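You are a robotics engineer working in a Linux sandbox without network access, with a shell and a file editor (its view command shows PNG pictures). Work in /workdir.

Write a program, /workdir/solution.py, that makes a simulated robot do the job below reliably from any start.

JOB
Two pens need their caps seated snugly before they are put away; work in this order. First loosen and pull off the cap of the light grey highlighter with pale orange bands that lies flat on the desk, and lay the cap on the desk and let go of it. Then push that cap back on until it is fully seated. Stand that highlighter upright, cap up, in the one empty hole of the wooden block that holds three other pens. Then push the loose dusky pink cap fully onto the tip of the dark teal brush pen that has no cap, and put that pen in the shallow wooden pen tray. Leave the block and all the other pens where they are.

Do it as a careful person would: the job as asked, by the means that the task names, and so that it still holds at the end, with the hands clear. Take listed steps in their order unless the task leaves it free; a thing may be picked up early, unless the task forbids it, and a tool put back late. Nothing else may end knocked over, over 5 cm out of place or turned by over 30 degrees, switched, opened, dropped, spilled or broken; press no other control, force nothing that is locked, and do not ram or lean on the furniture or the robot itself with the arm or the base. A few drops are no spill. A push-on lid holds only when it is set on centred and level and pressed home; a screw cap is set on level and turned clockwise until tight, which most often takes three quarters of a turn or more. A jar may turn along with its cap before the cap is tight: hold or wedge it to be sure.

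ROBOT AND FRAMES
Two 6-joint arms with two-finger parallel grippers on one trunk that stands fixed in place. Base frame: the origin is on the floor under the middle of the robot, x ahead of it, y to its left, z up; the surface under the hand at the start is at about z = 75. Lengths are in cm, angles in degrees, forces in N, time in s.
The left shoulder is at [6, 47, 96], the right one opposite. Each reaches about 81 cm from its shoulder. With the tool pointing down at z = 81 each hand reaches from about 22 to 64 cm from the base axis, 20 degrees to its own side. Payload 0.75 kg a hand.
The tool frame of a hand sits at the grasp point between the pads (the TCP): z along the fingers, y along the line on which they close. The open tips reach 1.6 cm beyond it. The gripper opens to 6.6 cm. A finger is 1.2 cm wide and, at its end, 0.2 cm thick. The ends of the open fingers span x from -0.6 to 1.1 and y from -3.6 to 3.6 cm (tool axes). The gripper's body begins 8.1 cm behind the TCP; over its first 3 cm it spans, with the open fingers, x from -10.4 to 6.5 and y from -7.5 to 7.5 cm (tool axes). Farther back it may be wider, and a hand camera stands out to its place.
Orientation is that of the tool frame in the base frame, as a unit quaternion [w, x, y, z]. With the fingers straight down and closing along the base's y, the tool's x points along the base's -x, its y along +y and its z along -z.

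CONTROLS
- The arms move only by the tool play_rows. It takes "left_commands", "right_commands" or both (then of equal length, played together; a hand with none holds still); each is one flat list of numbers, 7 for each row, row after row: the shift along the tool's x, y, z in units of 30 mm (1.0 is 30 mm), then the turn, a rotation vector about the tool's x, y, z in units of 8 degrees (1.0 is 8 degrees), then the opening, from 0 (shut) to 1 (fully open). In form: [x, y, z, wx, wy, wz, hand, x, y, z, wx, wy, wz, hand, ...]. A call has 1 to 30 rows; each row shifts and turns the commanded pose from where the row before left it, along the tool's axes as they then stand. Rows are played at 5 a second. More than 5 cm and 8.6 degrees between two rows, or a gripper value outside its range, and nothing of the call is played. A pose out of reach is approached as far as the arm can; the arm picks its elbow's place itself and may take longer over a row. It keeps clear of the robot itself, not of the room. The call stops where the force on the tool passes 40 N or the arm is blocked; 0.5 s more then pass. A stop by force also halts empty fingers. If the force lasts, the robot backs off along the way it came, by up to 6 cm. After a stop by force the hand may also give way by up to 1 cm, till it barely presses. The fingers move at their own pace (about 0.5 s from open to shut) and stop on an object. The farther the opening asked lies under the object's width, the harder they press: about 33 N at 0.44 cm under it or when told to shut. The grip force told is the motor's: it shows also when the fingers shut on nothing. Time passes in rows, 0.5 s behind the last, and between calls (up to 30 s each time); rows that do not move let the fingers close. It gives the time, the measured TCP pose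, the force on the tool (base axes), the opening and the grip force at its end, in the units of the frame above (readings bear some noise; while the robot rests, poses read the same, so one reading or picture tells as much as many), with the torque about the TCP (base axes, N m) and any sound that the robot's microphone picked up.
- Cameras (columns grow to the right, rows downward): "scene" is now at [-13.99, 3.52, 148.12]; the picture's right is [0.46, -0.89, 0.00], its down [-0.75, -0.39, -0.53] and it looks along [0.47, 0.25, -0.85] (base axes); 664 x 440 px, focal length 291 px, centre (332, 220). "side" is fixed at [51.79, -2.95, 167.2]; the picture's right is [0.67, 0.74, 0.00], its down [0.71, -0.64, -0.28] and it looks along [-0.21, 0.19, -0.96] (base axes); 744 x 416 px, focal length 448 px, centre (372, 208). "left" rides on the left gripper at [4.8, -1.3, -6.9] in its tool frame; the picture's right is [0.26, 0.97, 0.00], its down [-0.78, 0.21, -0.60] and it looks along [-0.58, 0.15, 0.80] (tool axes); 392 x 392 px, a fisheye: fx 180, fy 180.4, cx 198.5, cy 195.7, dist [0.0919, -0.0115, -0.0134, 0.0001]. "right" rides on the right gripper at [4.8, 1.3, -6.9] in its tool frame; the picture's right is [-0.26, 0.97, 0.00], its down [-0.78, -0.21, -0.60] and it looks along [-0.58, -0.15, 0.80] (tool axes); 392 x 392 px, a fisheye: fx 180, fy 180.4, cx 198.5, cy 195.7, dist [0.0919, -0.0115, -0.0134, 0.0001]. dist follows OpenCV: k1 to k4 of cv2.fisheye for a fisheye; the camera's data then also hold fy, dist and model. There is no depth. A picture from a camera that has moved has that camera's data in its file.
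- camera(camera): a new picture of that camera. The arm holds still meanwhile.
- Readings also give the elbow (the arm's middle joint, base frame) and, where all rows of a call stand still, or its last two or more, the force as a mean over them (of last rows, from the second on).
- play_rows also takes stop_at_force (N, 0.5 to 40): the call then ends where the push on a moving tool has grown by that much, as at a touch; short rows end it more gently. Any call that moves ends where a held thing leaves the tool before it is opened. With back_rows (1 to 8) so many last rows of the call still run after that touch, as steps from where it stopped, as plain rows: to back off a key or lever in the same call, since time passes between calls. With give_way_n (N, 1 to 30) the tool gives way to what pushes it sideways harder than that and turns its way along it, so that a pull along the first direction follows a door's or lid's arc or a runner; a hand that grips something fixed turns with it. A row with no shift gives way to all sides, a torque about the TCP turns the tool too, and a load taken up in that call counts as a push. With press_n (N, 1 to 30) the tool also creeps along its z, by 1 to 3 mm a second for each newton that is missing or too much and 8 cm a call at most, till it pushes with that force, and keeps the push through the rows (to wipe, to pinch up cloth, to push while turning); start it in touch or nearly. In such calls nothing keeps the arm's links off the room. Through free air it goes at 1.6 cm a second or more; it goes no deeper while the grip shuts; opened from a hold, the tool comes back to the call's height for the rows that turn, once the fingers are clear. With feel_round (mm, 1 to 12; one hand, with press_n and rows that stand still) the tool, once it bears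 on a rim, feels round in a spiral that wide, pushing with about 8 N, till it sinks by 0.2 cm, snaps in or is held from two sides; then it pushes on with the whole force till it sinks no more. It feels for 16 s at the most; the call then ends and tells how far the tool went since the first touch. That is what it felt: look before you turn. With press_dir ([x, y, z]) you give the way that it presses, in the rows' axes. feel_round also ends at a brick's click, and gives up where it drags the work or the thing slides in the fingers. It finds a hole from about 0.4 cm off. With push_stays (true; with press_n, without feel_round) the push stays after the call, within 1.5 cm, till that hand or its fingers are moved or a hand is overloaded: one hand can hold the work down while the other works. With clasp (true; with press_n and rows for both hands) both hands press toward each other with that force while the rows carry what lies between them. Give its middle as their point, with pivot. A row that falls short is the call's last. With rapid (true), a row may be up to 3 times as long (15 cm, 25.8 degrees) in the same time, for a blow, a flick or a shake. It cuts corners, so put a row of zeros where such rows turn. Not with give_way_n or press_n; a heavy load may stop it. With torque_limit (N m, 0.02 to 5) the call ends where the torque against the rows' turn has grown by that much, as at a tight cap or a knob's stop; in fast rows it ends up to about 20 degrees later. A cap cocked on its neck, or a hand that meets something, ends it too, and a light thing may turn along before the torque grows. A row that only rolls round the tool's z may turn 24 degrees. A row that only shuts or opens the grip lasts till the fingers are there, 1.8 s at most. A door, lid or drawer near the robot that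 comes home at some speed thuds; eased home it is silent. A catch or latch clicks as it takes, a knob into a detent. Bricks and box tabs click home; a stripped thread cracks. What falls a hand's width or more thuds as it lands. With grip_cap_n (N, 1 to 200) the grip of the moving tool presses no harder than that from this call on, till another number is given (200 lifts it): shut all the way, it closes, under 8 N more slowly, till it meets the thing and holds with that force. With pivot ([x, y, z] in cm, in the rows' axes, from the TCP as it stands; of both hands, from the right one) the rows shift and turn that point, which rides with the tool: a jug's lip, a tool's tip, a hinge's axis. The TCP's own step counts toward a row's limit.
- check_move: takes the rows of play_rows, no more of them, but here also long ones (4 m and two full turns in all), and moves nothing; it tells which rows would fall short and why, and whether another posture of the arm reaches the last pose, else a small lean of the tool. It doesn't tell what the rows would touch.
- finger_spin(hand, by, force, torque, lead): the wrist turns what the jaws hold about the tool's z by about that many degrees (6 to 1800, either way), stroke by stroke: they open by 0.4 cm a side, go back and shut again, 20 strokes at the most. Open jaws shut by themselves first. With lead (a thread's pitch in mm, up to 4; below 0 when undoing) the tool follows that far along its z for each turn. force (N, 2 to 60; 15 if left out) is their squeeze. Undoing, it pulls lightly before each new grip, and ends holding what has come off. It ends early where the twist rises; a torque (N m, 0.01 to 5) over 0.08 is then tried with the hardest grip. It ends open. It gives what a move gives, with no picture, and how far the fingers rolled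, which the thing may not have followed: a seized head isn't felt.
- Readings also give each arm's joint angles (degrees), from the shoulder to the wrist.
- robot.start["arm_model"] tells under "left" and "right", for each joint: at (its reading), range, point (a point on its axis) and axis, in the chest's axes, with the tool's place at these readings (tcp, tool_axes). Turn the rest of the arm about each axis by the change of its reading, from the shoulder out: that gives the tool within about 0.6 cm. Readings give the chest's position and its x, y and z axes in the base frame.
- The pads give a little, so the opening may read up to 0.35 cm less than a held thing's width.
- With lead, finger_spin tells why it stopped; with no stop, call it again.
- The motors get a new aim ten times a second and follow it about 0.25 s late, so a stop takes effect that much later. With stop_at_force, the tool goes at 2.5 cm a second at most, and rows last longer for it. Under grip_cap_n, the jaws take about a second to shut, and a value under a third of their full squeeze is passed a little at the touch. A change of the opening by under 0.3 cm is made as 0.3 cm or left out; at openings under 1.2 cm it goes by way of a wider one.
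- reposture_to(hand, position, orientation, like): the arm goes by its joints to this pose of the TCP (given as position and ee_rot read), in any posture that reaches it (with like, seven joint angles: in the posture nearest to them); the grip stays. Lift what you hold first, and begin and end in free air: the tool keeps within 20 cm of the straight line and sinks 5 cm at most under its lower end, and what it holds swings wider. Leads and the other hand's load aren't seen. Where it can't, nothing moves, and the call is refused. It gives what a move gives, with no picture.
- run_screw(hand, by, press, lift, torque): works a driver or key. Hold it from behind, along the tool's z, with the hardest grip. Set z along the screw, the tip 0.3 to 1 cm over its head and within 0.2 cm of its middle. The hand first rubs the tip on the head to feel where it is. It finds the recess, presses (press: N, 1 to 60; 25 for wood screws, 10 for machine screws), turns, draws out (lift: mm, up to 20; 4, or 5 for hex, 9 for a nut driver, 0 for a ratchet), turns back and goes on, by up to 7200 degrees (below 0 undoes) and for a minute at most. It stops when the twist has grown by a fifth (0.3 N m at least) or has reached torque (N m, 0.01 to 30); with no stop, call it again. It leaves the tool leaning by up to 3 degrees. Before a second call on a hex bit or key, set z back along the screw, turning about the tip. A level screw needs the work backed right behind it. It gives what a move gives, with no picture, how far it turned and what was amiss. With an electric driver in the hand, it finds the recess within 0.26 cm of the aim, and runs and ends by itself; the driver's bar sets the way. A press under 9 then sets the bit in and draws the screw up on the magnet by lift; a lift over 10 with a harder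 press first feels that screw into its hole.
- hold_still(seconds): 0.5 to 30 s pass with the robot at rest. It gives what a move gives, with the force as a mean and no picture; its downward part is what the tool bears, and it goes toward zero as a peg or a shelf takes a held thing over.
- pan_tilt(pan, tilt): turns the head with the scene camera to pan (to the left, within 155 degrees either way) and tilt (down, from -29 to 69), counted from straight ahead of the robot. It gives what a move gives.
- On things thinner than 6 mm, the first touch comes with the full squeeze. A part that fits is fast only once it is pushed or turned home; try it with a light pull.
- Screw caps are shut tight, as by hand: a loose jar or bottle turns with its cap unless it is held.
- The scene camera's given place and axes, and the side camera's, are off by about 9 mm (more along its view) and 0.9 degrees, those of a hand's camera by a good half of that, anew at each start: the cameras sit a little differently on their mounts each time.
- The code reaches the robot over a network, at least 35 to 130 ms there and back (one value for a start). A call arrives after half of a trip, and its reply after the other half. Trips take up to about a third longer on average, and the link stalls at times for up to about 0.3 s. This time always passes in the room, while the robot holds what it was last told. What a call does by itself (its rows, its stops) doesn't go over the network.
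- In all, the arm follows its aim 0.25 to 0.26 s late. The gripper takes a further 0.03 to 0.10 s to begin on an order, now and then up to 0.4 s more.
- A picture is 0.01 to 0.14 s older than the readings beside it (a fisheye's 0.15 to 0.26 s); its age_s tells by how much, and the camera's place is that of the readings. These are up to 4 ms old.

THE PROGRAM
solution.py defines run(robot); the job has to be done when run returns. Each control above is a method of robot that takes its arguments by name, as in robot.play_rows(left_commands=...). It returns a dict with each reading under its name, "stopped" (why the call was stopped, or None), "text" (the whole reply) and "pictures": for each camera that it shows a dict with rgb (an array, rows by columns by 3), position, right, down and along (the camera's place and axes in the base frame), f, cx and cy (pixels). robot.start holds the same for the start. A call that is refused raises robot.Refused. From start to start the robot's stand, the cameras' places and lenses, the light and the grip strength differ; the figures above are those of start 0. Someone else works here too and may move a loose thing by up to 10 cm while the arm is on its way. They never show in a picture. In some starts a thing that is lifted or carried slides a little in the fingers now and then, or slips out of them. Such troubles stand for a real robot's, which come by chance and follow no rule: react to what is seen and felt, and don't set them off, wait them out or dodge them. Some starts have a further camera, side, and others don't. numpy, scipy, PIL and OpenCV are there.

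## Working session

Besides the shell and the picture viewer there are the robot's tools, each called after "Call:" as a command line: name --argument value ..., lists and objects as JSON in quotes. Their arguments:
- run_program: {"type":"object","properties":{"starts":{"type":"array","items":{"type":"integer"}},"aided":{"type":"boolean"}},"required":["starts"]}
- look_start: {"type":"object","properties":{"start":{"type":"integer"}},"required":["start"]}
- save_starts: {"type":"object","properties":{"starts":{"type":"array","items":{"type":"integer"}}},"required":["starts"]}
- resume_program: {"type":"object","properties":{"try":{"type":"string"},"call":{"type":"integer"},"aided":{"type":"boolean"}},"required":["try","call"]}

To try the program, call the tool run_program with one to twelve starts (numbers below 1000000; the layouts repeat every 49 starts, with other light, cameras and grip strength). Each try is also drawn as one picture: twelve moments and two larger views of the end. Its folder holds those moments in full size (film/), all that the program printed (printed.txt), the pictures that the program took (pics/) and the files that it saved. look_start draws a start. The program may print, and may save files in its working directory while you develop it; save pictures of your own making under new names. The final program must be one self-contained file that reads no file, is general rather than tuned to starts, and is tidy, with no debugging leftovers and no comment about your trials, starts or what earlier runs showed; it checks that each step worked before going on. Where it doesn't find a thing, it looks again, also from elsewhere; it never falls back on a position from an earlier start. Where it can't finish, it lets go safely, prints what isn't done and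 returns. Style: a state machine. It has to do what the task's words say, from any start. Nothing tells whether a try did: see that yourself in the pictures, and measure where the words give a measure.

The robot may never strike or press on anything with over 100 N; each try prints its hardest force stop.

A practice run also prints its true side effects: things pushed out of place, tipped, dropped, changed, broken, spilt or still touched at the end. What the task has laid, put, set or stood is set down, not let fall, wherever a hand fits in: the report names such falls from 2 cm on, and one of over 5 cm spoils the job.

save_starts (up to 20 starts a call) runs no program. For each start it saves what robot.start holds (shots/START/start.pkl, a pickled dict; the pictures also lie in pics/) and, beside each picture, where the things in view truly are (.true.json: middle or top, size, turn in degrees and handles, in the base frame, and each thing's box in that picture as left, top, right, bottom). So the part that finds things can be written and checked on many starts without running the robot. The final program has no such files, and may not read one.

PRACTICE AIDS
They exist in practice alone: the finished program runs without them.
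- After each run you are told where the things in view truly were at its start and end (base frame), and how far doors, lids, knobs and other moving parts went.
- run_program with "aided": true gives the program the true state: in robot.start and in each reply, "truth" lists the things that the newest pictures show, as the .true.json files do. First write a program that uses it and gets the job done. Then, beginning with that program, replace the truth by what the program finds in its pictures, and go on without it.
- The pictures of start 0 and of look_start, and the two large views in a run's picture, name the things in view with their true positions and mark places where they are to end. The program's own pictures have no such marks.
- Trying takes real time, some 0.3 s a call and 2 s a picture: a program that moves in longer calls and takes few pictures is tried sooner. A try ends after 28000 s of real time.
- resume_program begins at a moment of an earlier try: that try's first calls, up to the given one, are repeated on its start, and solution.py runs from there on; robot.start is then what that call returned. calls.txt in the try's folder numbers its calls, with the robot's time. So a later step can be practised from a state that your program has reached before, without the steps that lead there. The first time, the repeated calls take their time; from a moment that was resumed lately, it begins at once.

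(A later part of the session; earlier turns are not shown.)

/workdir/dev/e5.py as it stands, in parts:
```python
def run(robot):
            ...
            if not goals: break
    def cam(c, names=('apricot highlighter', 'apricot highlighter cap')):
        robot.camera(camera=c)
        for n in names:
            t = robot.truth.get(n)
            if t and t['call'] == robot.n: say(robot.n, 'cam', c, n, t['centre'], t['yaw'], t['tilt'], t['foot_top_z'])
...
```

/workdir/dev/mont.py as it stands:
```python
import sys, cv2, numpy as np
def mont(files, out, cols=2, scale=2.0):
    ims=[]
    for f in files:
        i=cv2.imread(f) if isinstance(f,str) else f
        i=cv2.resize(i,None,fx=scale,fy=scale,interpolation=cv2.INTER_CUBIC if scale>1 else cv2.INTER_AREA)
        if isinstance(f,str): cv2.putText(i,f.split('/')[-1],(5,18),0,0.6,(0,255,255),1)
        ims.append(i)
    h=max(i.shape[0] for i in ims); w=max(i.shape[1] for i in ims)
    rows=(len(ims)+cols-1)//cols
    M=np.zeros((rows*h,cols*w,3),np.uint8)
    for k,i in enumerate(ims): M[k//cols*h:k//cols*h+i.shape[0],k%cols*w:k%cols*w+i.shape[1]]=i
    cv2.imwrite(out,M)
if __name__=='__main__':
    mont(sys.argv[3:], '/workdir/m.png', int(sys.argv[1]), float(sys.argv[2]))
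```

```bash
cd /workdir/runs/007_start2; sed 's/ 0\./ ./g; s/-0\./-./g; s/apricot highlighter/H/; s/  */ /g' log.txt;  ls pics | grep png | tr '\n' ' '
```

```text
3 above right err [-.12 .1 .05] [0.19 .34 .17] F [ .7 2. -1.6]
5 above right err [-.04 .18 .12] [0.19 .12 .17] F [ 1.5 1.3 -3.4]
6 down right err [-.14 -.01 -.14] [ .08 .23 -.33] F [ 6.6 7.2 -1.6]
7 down right err [-.05 .1 .01] [ .33 .12 -.39] F [-.8 -1.4 -4.1]
8 down right err [-.1 .02 -.1 ] [ .06 .23 -.22] F [ . .7 -1.9]
9 down right err [0.05 .13 .44] [ .44 -.24 -.36] F [-6.6 -5.1 .4]
10 down right err [0.25 .33 1.03] [ .97 -.71 -.11] F [-4.5 -4.7 2.6]
12 cam right H [54.2, -8.0, 75.6] -90.0 90 [75.0, 76.1]
12 cam right H cap [59.8, -7.9, 75.6] -90.0 90 [75.0, 76.1]
width .99 22.9
14 cam right H [54.3, -6.9, 75.7] -90.0 89 [74.9, 76.4]
14 cam right H cap [60.0, -6.8, 75.7] -90.0 89 [75.0, 76.4]
held [ .67 -.75 1.17]
15 lift right err [0.08 .03 .17] [ .22 -.24 -.42] F [13. 14. -1.7]
16 lift right err [-.03 -.13 .09] [ .14 -.24 -.08] F [1.9 3.3 .4]
20 mate right err [-.09 -.22 -.14] [-.23 .16 .09] F [-4.1 -4.7 -2.6]
20 mate left err [ .02 .15 -.21] [ .48 . -.02] F [-.6 5.6 . ]
21 mate right err [-.03 . -.11] [0.01 .22 .06] F [ 5.1 2.4 -1. ]
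21 mate left err [ .06 .05 -.08] [ .19 -.1 .14] F [-.8 4.2 -.3]
22 cam left H [34.5, -11.4, 85.0] .0 98 [83.5, 86.6]
22 cam left H cap [34.2, -5.8, 84.2] .0 98 [83.2, 85.2]
23 cam right H [34.5, -11.4, 85.0] .0 98 [83.5, 86.6]
23 cam right H cap [34.2, -5.8, 84.2] .0 98 [83.2, 85.2]
24 cam side H [34.5, -11.4, 85.0] .0 98 [83.5, 86.6]
24 cam side H cap [34.2, -5.8, 84.2] .0 98 [83.2, 85.2]
axis [-.05 .99 -.14]
25 reach left err [ .04 .06 -.16] [ .29 .04 -.04] F [ .3 .8 -2.2]
26 reach left err [ .05 -. -.06] [-.02 -.02 -.21] F [ .4 -4.5 -1.8]
27 cam left H [34.5, -11.4, 85.0] .0 98 [83.5, 86.6]
27 cam left H cap [34.2, -5.8, 84.2] .0 98 [83.3, 85.2]
28 cam right H [34.5, -11.4, 85.0] .0 98 [83.5, 86.6]
28 cam right H cap [34.2, -5.8, 84.2] .0 98 [83.3, 85.2]
29 reach left err [-.03 .11 -.09] [0.34 .07 .17] F [-.6 2.6 -1.4]
30 reach left err [0.06 .02 .04] [0.07 . .14] F [-.5 .8 -2. ]
31 cam left H [34.6, -11.4, 85.1] .0 98 [83.5, 86.6]
31 cam left H cap [34.2, -5.8, 84.3] .0 98 [83.3, 85.2]
32 cam right H [34.6, -11.4, 85.1] .0 98 [83.5, 86.6]
32 cam right H cap [34.2, -5.8, 84.3] .0 98 [83.3, 85.2]
width 1.01 22.7
34 cam left H [34.6, -11.4, 85.1] 1.0 101 [83.2, 86.9]
34 cam left H cap [34.1, -5.9, 84.0] 1.0 101 [83.0, 85.1]
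35 cam right H [34.6, -11.4, 85.1] 1.0 101 [83.2, 86.9]
35 cam right H cap [34.1, -5.9, 84.0] 1.0 101 [83.0, 85.1]
 !! 36 play_rows None ['heard: pop']
36 pull .5 right [ . -.39 .14] [ .11 -.08 .04] F [ 5.6 4.4 -.2] aim-q [-.03 -.38 -.01 -.47 -.17 .21] .99
36 pull .5 left [-.01 .36 .02] [-.26 -.17 -.19] F [-.4 -3.4 -3.3] aim-q [ .1 -.74 .06 .29 -.11 .16] 1.01
37 cam left H [34.6, -11.8, 85.3] 1.0 101 [83.4, 87.1]
37 cam left H cap [34.1, -5.5, 84.0] 1.0 101 [83.0, 85.1]
38 pull 1.0 right [ .01 -.9 .28] [ .21 -.24 .23] F [-2.3 -.6 -2.1] aim-q [-.03 -.25 -.07 -.45 -.19 .44] .99
38 pull 1.0 left [ .01 .93 -.15] [-.05 -.03 -.21] F [ .5 -4.5 -2.2] aim-q [ .21 -.71 -.03 .27 .09 .26] 1.01
39 cam left H [34.6, -12.3, 85.4] 1.0 101 [83.6, 87.2]
39 cam left H cap [34.1, -4.9, 83.9] 1.0 100 [82.8, 84.9]
40 pull 1.5 right [-.01 -1.4 .22] [0.15 .03 .23] F [ .3 .7 -1.9] aim-q [-.02 -.44 -.06 -.53 -.27 .44] .99
40 pull 1.5 left [-.02 1.54 -.37] [0.18 .07 .09] F [-.2 -2.7 -3.8] aim-q [ .15 -.8 -.05 -.25 -.03 .56] 1.01
41 cam left H [34.5, -12.8, 85.3] 1.0 101 [83.5, 87.1]
41 cam left H cap [34.1, -4.3, 83.6] 1.0 100 [82.6, 84.7]
42 pull 2.0 right [ .07 -1.95 .31] [ .06 -.23 .27] F [ 4.6 1.9 -2. ] aim-q [-. -.32 -.1 -.32 -.15 .45] .99
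42 pull 2.0 left [-.02 1.93 -.25] [-.09 -.09 .18] F [ .6 -1.1 -3.1] aim-q [ .1 -.73 .15 -.34 -.17 .59] 1.01
43 cam left H [34.6, -13.3, 85.4] 1.0 101 [83.6, 87.3]
43 cam left H cap [34.1, -3.9, 83.7] 2.0 100 [82.7, 84.8]
44 cam right H [34.6, -13.3, 85.4] 1.0 101 [83.6, 87.3]
44 cam right H cap [34.1, -3.9, 83.7] 2.0 100 [82.7, 84.8]
45 back right err [-.12 -.03 -.01] [-.04 .08 .11] F [-1. -.8 -1.3]
45 back left err [-. .04 -.13] [ .04 -.01 .13] F [-1.1 4.5 -2.3]
46 back right err [-.07 . -. ] [ .04 -. .07] F [-1.5 -1.3 -1.8]
46 back left err [ .03 -.08 -.12] [-.04 .28 -.5 ] F [ .7 -1. -1.2]
47 back left err [ .05 .07 -.03] [0.11 .05 .15] F [-.4 -.7 -2.7]
48 cam left H [34.6, -12.9, 85.4] 1.0 101 [83.5, 87.2]
48 cam left H cap [34.1, -4.3, 83.7] 2.0 100 [82.7, 84.8]
49 cam right H [34.6, -12.9, 85.4] 1.0 101 [83.5, 87.2]
49 cam right H cap [34.1, -4.3, 83.7] 2.0 100 [82.7, 84.8]
50 push 1.25 right [ .15 -1.18 .28] [ .18 -.2 .08] F [ 3. 1.9 -.3] aim-q [ .07 -.34 -.05 -.44 -.23 .41] .99
50 push 1.25 left [-.02 1.28 -.06] [ .05 -.21 .11] F [-2.1 5.9 -.9] aim-q [ .17 -.6 -.13 -.12 -.08 .57] 1.01
51 push 1.0 right [ .19 -.96 .14] [-.01 -.15 -.04] F [-1.5 -.1 -2.7] aim-q [ .09 -.5 .04 -.32 -.19 .23] .99
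51 push 1.0 left [-.09 1. . ] [ .08 .05 -.26] F [-.9 5.3 -.4] aim-q [ .21 -.4 -.3 .14 .36 .45] 1.01
52 cam left H [34.8, -12.4, 85.2] .0 101 [83.4, 87.1]
52 cam left H cap [34.0, -4.9, 84.0] 1.0 100 [83.0, 85.1]
53 push .75 right [ .13 -.89 .04] [-.2 -.11 -.16] F [-7.9 -6.8 -.8] aim-q [ .2 -.35 -.32 -.2 -.09 .21] .99
53 push .75 left [ .01 .86 -.05] [-.03 .17 .22] F [-.2 -.3 -2.1] aim-q [ .22 -.53 -.24 -.27 .14 .4 ] 1.01
54 push .5 right [ .24 -.88 -.04] [-.48 .21 -.36] F [-.1 -3.9 -.7] aim-q [ .52 -.47 -.21 .01 -.46 -.03] .99
54 push .5 left [ .13 .82 -.21] [0.21 .07 .5 ] F [-1.4 9. .2] aim-q [ .32 -.7 -.42 -.3 -.13 .38] 1.01
55 cam left H [34.8, -12.3, 85.0] .0 101 [83.1, 86.9]
55 cam left H cap [34.2, -5.0, 83.8] 2.0 100 [82.8, 84.8]
56 push .25 right [ .45 -.85 -.23] [-.62 -.16 -.51] F [-2.2 -7.3 -3.6] aim-q [ .8 -.51 -.34 .26 -.11 .2 ] .99
56 push .25 left [ .41 .88 -.38] [0.77 .17 .91] F [-2.2 13.8 -.9] aim-q [ .63 -.75 -.57 -.74 -.06 .93] 1.01
57 push .0 right [ .54 -.92 -.31] [-.98 .05 -.63] F [ .1 -10. -.4] aim-q [ 1.14 -.51 -.38 .6 -.43 .02] .99
57 push .0 left [ .5 .78 -.53] [0.66 .38 1.27] F [-4. 10. -2.] aim-q [ .71 -.92 -.66 -.83 -.2 .56] 1.01
58 cam left H [35.1, -12.3, 84.8] -1.0 102 [82.8, 86.7]
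58 cam left H cap [34.6, -5.1, 83.5] 3.0 99 [82.4, 84.5]
59 push -.25 right [ .77 -.86 -.36] [-1.19 -.29 -.66] F [ 7.7 -7.8 .2] aim-q [ 1.38 -.52 -.23 1.02 -.41 .02] .99
59 push -.25 left [ .75 .78 -.64] [0.73 .57 1.84] F [-3.6 10.9 -2.3] aim-q [ .94 -1. -.73 -1.21 -.3 .58] 1.01
60 push -.5 right [ .87 -.92 -.35] [-1.41 -.17 -1.01] F [ 2.4 -12.5 .5] aim-q [ 1.74 -.31 -.46 1.19 -.54 -.17] .99
60 push -.5 left [ .88 .7 -.6 ] [0.99 .64 1.88] F [-3.8 21.6 .8] aim-q [ 1.13 -.81 -.98 -1.27 -.12 .83] 1.01
61 cam left H [35.5, -12.4, 84.7] -1.0 104 [82.6, 86.9]
61 cam left H cap [35.0, -5.2, 83.4] 4.0 97 [82.4, 84.3]
62 push -.75 right [ .54 -.06 -.29] [-.65 -.13 -.66] F [ 6.3 -2.3 -.9] aim-q [ 1.1 -.41 -.37 .34 -.3 .2 ] .99
62 push -.75 left [ .47 .06 -.91] [0.92 .82 1.09] F [-1.9 11.3 -2. ] aim-q [ .73 -1.35 -.67 -.68 .14 .25] 1.01
63 push -1.0 right [ .7 .04 -.24] [-.74 -.39 -.62] F [ -2.7 -13.2 .6] aim-q [ 1.29 -.3 -.26 .64 -.4 .22] .99
63 push -1.0 left [ .57 .05 -.82] [0.79 1. 1.64] F [-3.6 18.4 -.5] aim-q [ .79 -1.12 -.96 -1.15 -.07 .2 ] 1.01
64 cam left H [35.3, -11.4, 84.8] 2.0 109 [82.2, 87.4]
64 cam left H cap [34.7, -5.8, 83.2] 3.0 100 [82.2, 84.2]
65 push -1.25 right [ .92 .17 -.21] [-.83 -.69 -.5 ] F [ 8. -8. 1.4] aim-q [ 1.49 -.34 .06 1. -.57 .27] .99
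65 push -1.25 left [ .83 -.02 -.65] [0.79 1.02 1.92] F [-4.9 23.1 .5] aim-q [ 1.07 -.88 -1.12 -1.24 -.03 .31] 1.01
66 push -1.5 right [ .96 .1 -.49] [-1.28 -.55 -.62] F [ 3.6 -12.3 1.6] aim-q [ 1.75 -.44 -.21 1.34 -.56 .23] .99
66 push -1.5 left [ .85 -.13 -.95] [1.02 1.02 2.07] F [-5.3 20. -2. ] aim-q [ 1.06 -1.22 -1.23 -1.17 -.26 .12] 1.01
67 cam left H [35.6, -11.4, 84.6] 3.0 108 [82.1, 87.0]
67 cam left H cap [35.0, -6.0, 83.0] 3.0 100 [82.0, 84.1]
68 push -1.75 right [ 1.22 .12 -.42] [-1.48 -.66 -.78] F [ 10. -13.1 4.2] aim-q [ 2.09 -.4 .05 1.7 -.85 .04] .99
68 push -1.75 left [ 1.16 -.16 -.87] [0.73 1.57 2.79] F [-4.3 18.7 -.1] aim-q [ 1.38 -1.03 -1.23 -1.86 -.08 .09] 1.01
69 push -2.0 right [ 1.15 .08 -.68] [-1.8 -.3 -1.13] F [ -5.5 -24.1 .6] aim-q [ 2.33 -.37 -.5 1.71 -.73 -.04] .99
69 push -2.0 left [ 1.28 -.3 -1.22] [1.47 1.32 2.83] F [-4.1 25.1 -2.4] aim-q [ 1.46 -1.52 -1.08 -1.98 -.24 .7 ] 1.01
70 cam left H [35.8, -11.4, 84.4] 2.0 108 [81.9, 86.9]
70 cam left H cap [35.3, -6.0, 82.8] -1.0 102 [81.7, 83.9]
71 cam right H [35.8, -11.4, 84.4] 2.0 108 [81.9, 86.9]
71 cam right H cap [35.3, -6.0, 82.8] -1.0 102 [81.7, 83.9]
000_left.png 000_right.png 000_scene.png 000_side.png 015_right.png 018_right.png 028_left.png 029_right.png 030_side.png 034_left.png 035_right.png 038_left.png 039_right.png 042_left.png 043_right.png 045_left.png 047_left.png 049_left.png 052_left.png 053_right.png 057_left.png 058_right.png 062_left.png 065_left.png 069_left.png 072_left.png 076_left.png 079_left.png 083_left.png 084_right.png 
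```

```bash
cd /workdir/runs/007_start2/pics; python3 /workdir/dev/mont.py 3 1.4 015_right.png 018_right.png 029_right.png 038_left.png 052_left.png 053_right.png 069_left.png 083_left.png 084_right.png
```

```text
(no output)
```

View /workdir/m.png

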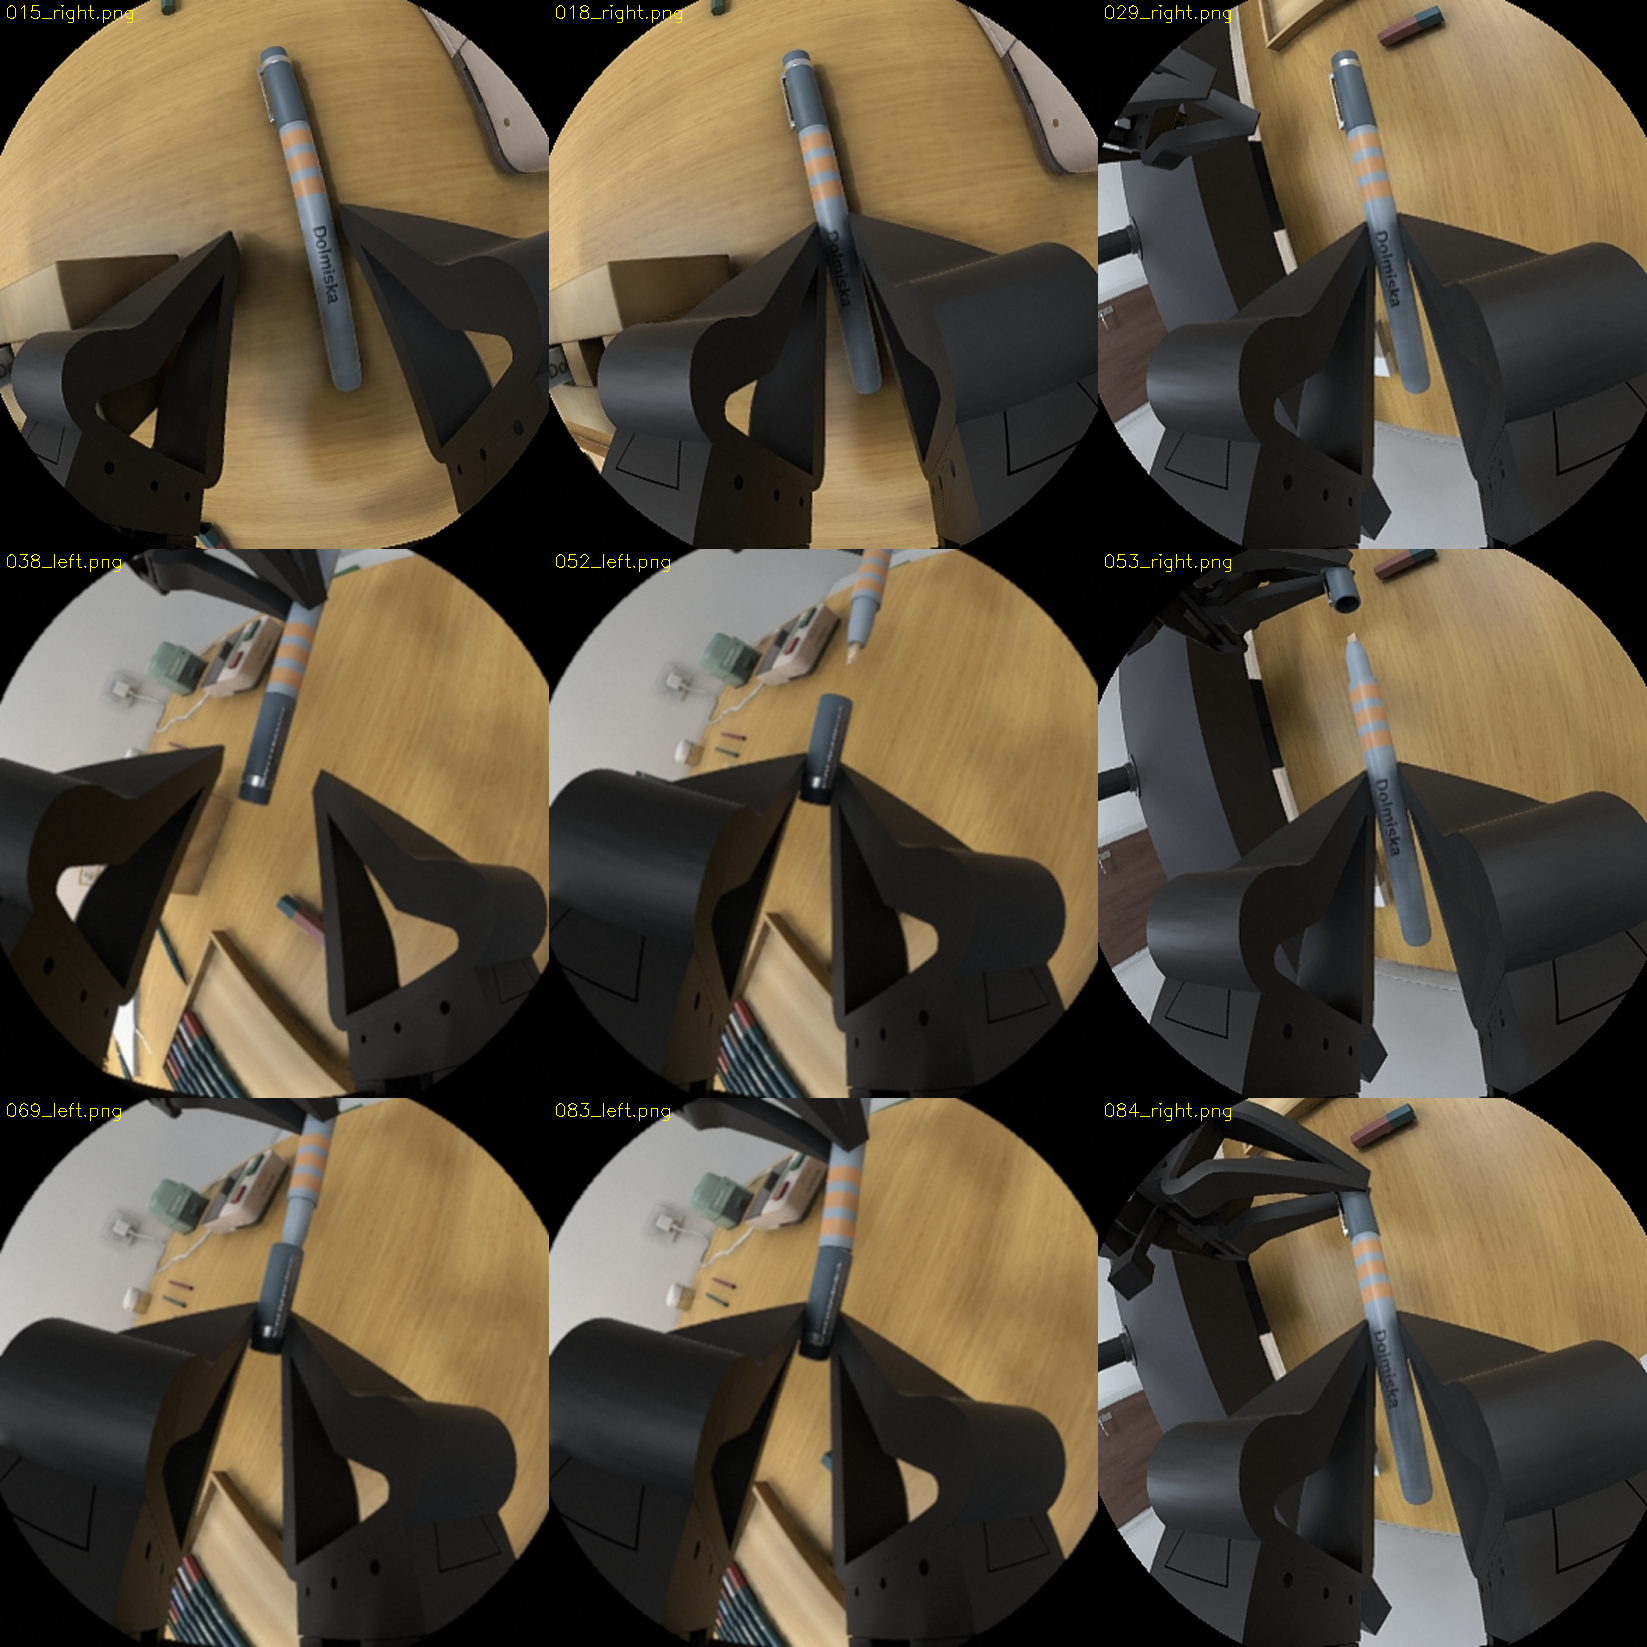

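```bash
cd /workdir; python3 - <<'EOF'
import cv2,numpy as np
def crop(f,x,y,w,h,s=5):
    i=cv2.imread(f)[y:y+h,x:x+w]; return cv2.resize(i,None,fx=s,fy=s,interpolation=cv2.INTER_CUBIC)
r='runs/007_start2/pics/'
a=[crop(r+'015_right.png',175,25,70,160),crop(r+'053_right.png',155,5,60,160),crop(r+'052_left.png',170,0,80,160),crop('runs/005_start2/pics/089_left.png',180,20,70,160),crop('runs/003_start0/pics/022_left.png',185,80,55,160)]
cv2.imwrite('m.png',np.hstack(a))
EOF
```

```text
(no output)
```

View /workdir/m.png

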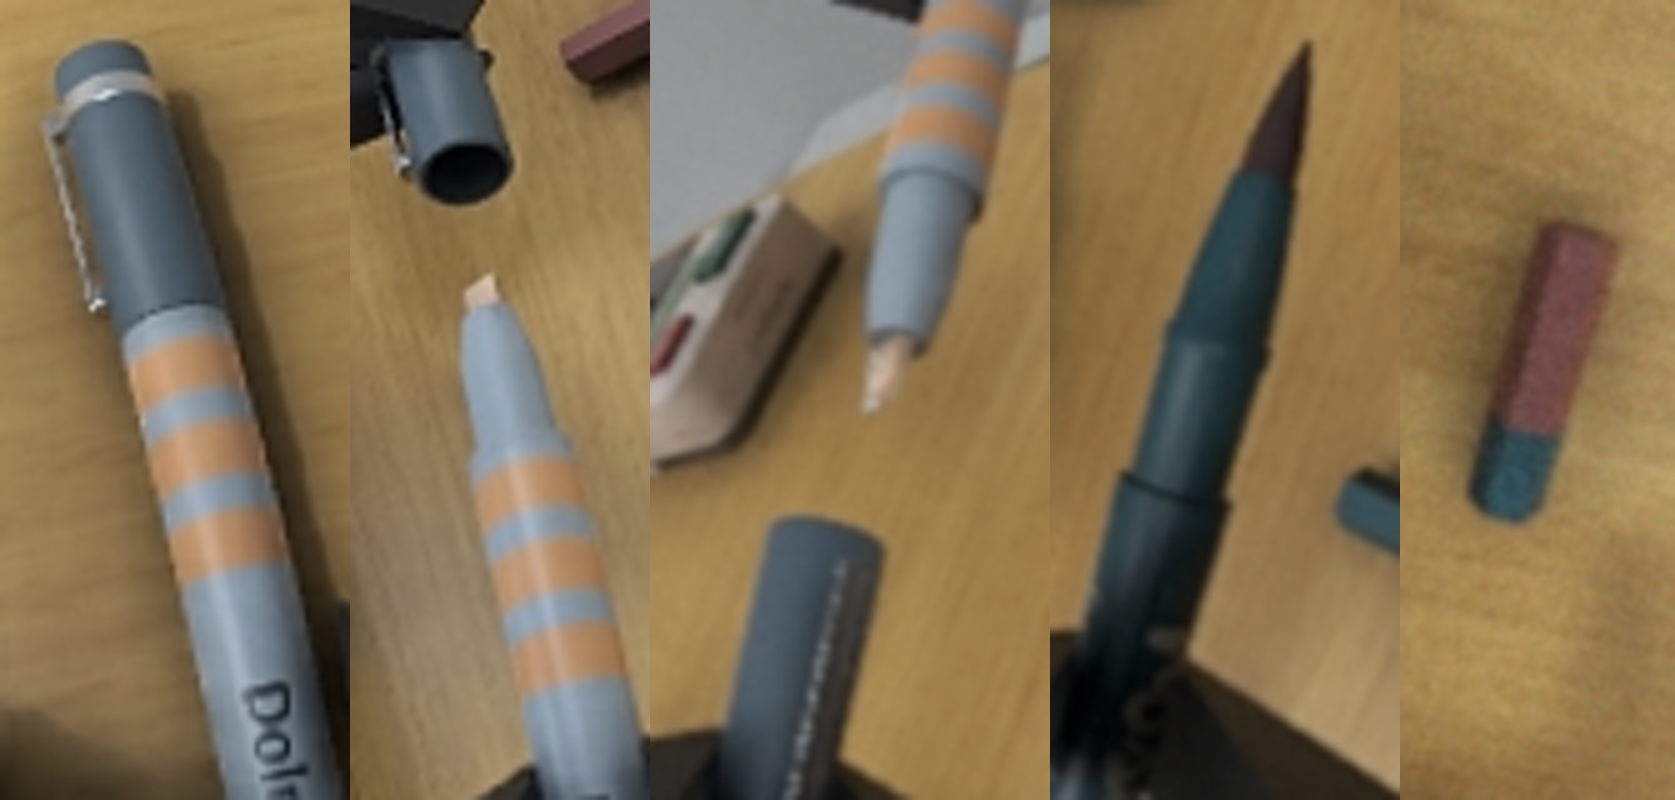

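```bash
cd /workdir; ls; ls dev runs; cat dev/p_geom.py
```

```text
dev
m.png
pics
runs
shots
solution.py
start0
summ.py
dev:
an1.py
an2.py
an3.py
an4.py
base.py
dbg.py
e1.py
e2.py
e3.py
e4.py
e5.py
kin.py
mont.py
p_arm.py
p_geom.py

runs:
003_start0
004_start0
004_start1
005_start2
006_start2
007_start2
import numpy as np
import cv2
from scipy import ndimage
from scipy.optimize import least_squares
from scipy.spatial.transform import Rotation

SIDES = ("left", "right")
EX, EY, UP = np.eye(3)
rad = np.radians


def norm(v):
    return float(np.linalg.norm(v))


def unit(v):
    v = np.asarray(v, float)
    return v / (np.linalg.norm(v, axis=-1, keepdims=True) + 1e-12)


def across(v, axis):
    """The part of v that is square to the unit vector axis."""
    return v - axis * (v @ axis)


def heading(degrees):
    return np.array([np.cos(rad(degrees)), np.sin(rad(degrees)), 0.0])


def angle_between(a, b):
    return float(np.degrees(np.arccos(np.clip(unit(a) @ unit(b), -1, 1))))


def rotation(vector):
    return cv2.Rodrigues(np.asarray(vector, float))[0]


def rotation_vector(matrix):
    return Rotation.from_matrix(matrix).as_rotvec()


def turning(a, b):
    """The smallest rotation that takes direction a to direction b."""
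    return rotation(unit(np.cross(a, b)) * rad(angle_between(a, b)))


class Pose:
    """A place p and an orientation R."""

    def __init__(self, p, R):
        self.p, self.R = np.array(p, float), np.array(R, float)

    def __mul__(self, other):
        return Pose(self.point(other.p), self.R @ other.R)

    def inverse(self):
        return Pose(-self.R.T @ self.p, self.R.T)

    def point(self, local):
        return np.asarray(local, float) @ self.R.T + self.p

    def local(self, point):
        return (np.asarray(point, float) - self.p) @ self.R

    def shifted(self, by):
        return Pose(self.p + by, self.R)

    def turned(self, by, about):
        return Pose(about + by @ (self.p - about), by @ self.R)

    def towards(self, other, share):
        turn = rotation_vector(self.R.T @ other.R)
        return Pose(self.p + share * (other.p - self.p), self.R @ rotation(share * turn))

    def gap(self, other):
        """Distance in cm and in degrees."""
        return norm(other.p - self.p), np.degrees(norm(rotation_vector(self.R.T @ other.R)))


class Chain:
    """Kinematics of one arm, in the base frame."""

    WEIGHTS = np.array([1, 1, 1, 20, 20, 20.0])

    def __init__(self, start, side):
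        model = start["arm_model"][side]
        chest = Pose(start["chest position"], np.array(start["chest axes"], float).T)
        self.used = [i for i, axis in enumerate(model["axis"]) if norm(axis) > 0.5]
        self.at = rad(np.array(model["at"])[self.used])
        self.limits = rad(np.array(model["range"])[self.used])
        self.points = chest.point(np.array(model["point"])[self.used])
        self.axes = unit(np.array(model["axis"])[self.used] @ chest.R.T)
        axes = Rotation.from_matrix(np.array(model["tool_axes"]).T).as_matrix()
        self.tool = chest * Pose(model["tcp"], axes)

    def links(self, q):
        """The tool's pose, and a point on and the axis of every joint."""
        R, t, points, axes = np.eye(3), np.zeros(3), [], []
        for axis, point, turn in zip(self.axes, self.points, q - self.at):
            points.append(R @ point + t)
            axes.append(R @ axis)
            step = rotation(axis * turn)
            t, R = t + R @ (point - step @ point), R @ step
        return Pose(t, R) * self.tool, np.array(points), np.array(axes)

    def pose(self, q):
        return self.links(q)[0]

    def jacobian(self, q):
        pose, points, axes = self.links(q)
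        return pose, np.vstack([np.cross(axes, pose.p - points).T, axes.T])

    def solve(self, goal, q):
        """Joint angles for a pose, iterated from q, and what is left of the error."""
        q = np.array(q, float)
        for _ in range(40):
            pose, J = self.jacobian(q)
            error = np.r_[goal.p - pose.p, rotation_vector(goal.R @ pose.R.T)] * self.WEIGHTS
            if norm(error) < 1e-3:
                break
            J = J * self.WEIGHTS[:, None]
            step = np.linalg.solve(J.T @ J + np.eye(6) * min(4.0, error @ error + 1e-3), J.T @ error)
            q += step * min(1.0, 0.5 / np.abs(step).max())
        return q, norm(error)

    def posture(self, goal):
        """The elbow-up, wrist-down joint angles for a pose, or None where it is out of reach."""
        shoulder, wrist = self.points[1], goal.point(self.tool.local(self.points[4]))
        out, was = wrist - shoulder, self.points[4] - shoulder
        if norm(out) > norm(self.points[2] - shoulder) + norm(self.points[4] - self.points[2]):
            return None
        swing = np.arctan2(np.cross(was, out)[2], was[:2] @ out[:2]) * self.axes[0][2]
        q = np.array([self.at[0] + swing, rad(30), rad(70), 0.0, rad(60), 0.0])
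        turn = self.pose(q).R.T @ goal.R
        q[5] = np.arctan2(turn[1, 0] - turn[0, 1], turn[0, 0] + turn[1, 1]) * np.sign(self.axes[5] @ self.tool.R[:, 2])
        q, error = self.solve(goal, q)
        if q[4] < 0:
            q, error = self.solve(goal, q * [1, 1, 1, 1, -1, 1] + [0, 0, 0, np.pi, 0, np.pi])
        return (q + np.pi) % (2 * np.pi) - np.pi if error < 0.05 else None

    def margin(self, q):
        """Degrees left to the nearest joint limit, stretched elbow or straight wrist."""
        if q is None:
            return -90.0
        to_limits = min((q - self.limits[:, 0]).min(), (self.limits[:, 1] - q).min())
        return float(np.degrees(min(to_limits, q[2] - rad(22), q[4] - rad(15))))


def grasp_frame(axis, approach, lean):
    """Tool axes for holding a rod whose axis points to the camera's side, that end leading by lean degrees."""
    approach = unit(across(np.asarray(approach, float), axis))
    z = np.cos(rad(lean)) * approach + np.sin(rad(lean)) * axis
    x = np.cos(rad(lean)) * axis - np.sin(rad(lean)) * approach
    return np.column_stack([x, np.cross(z, x), z])
```

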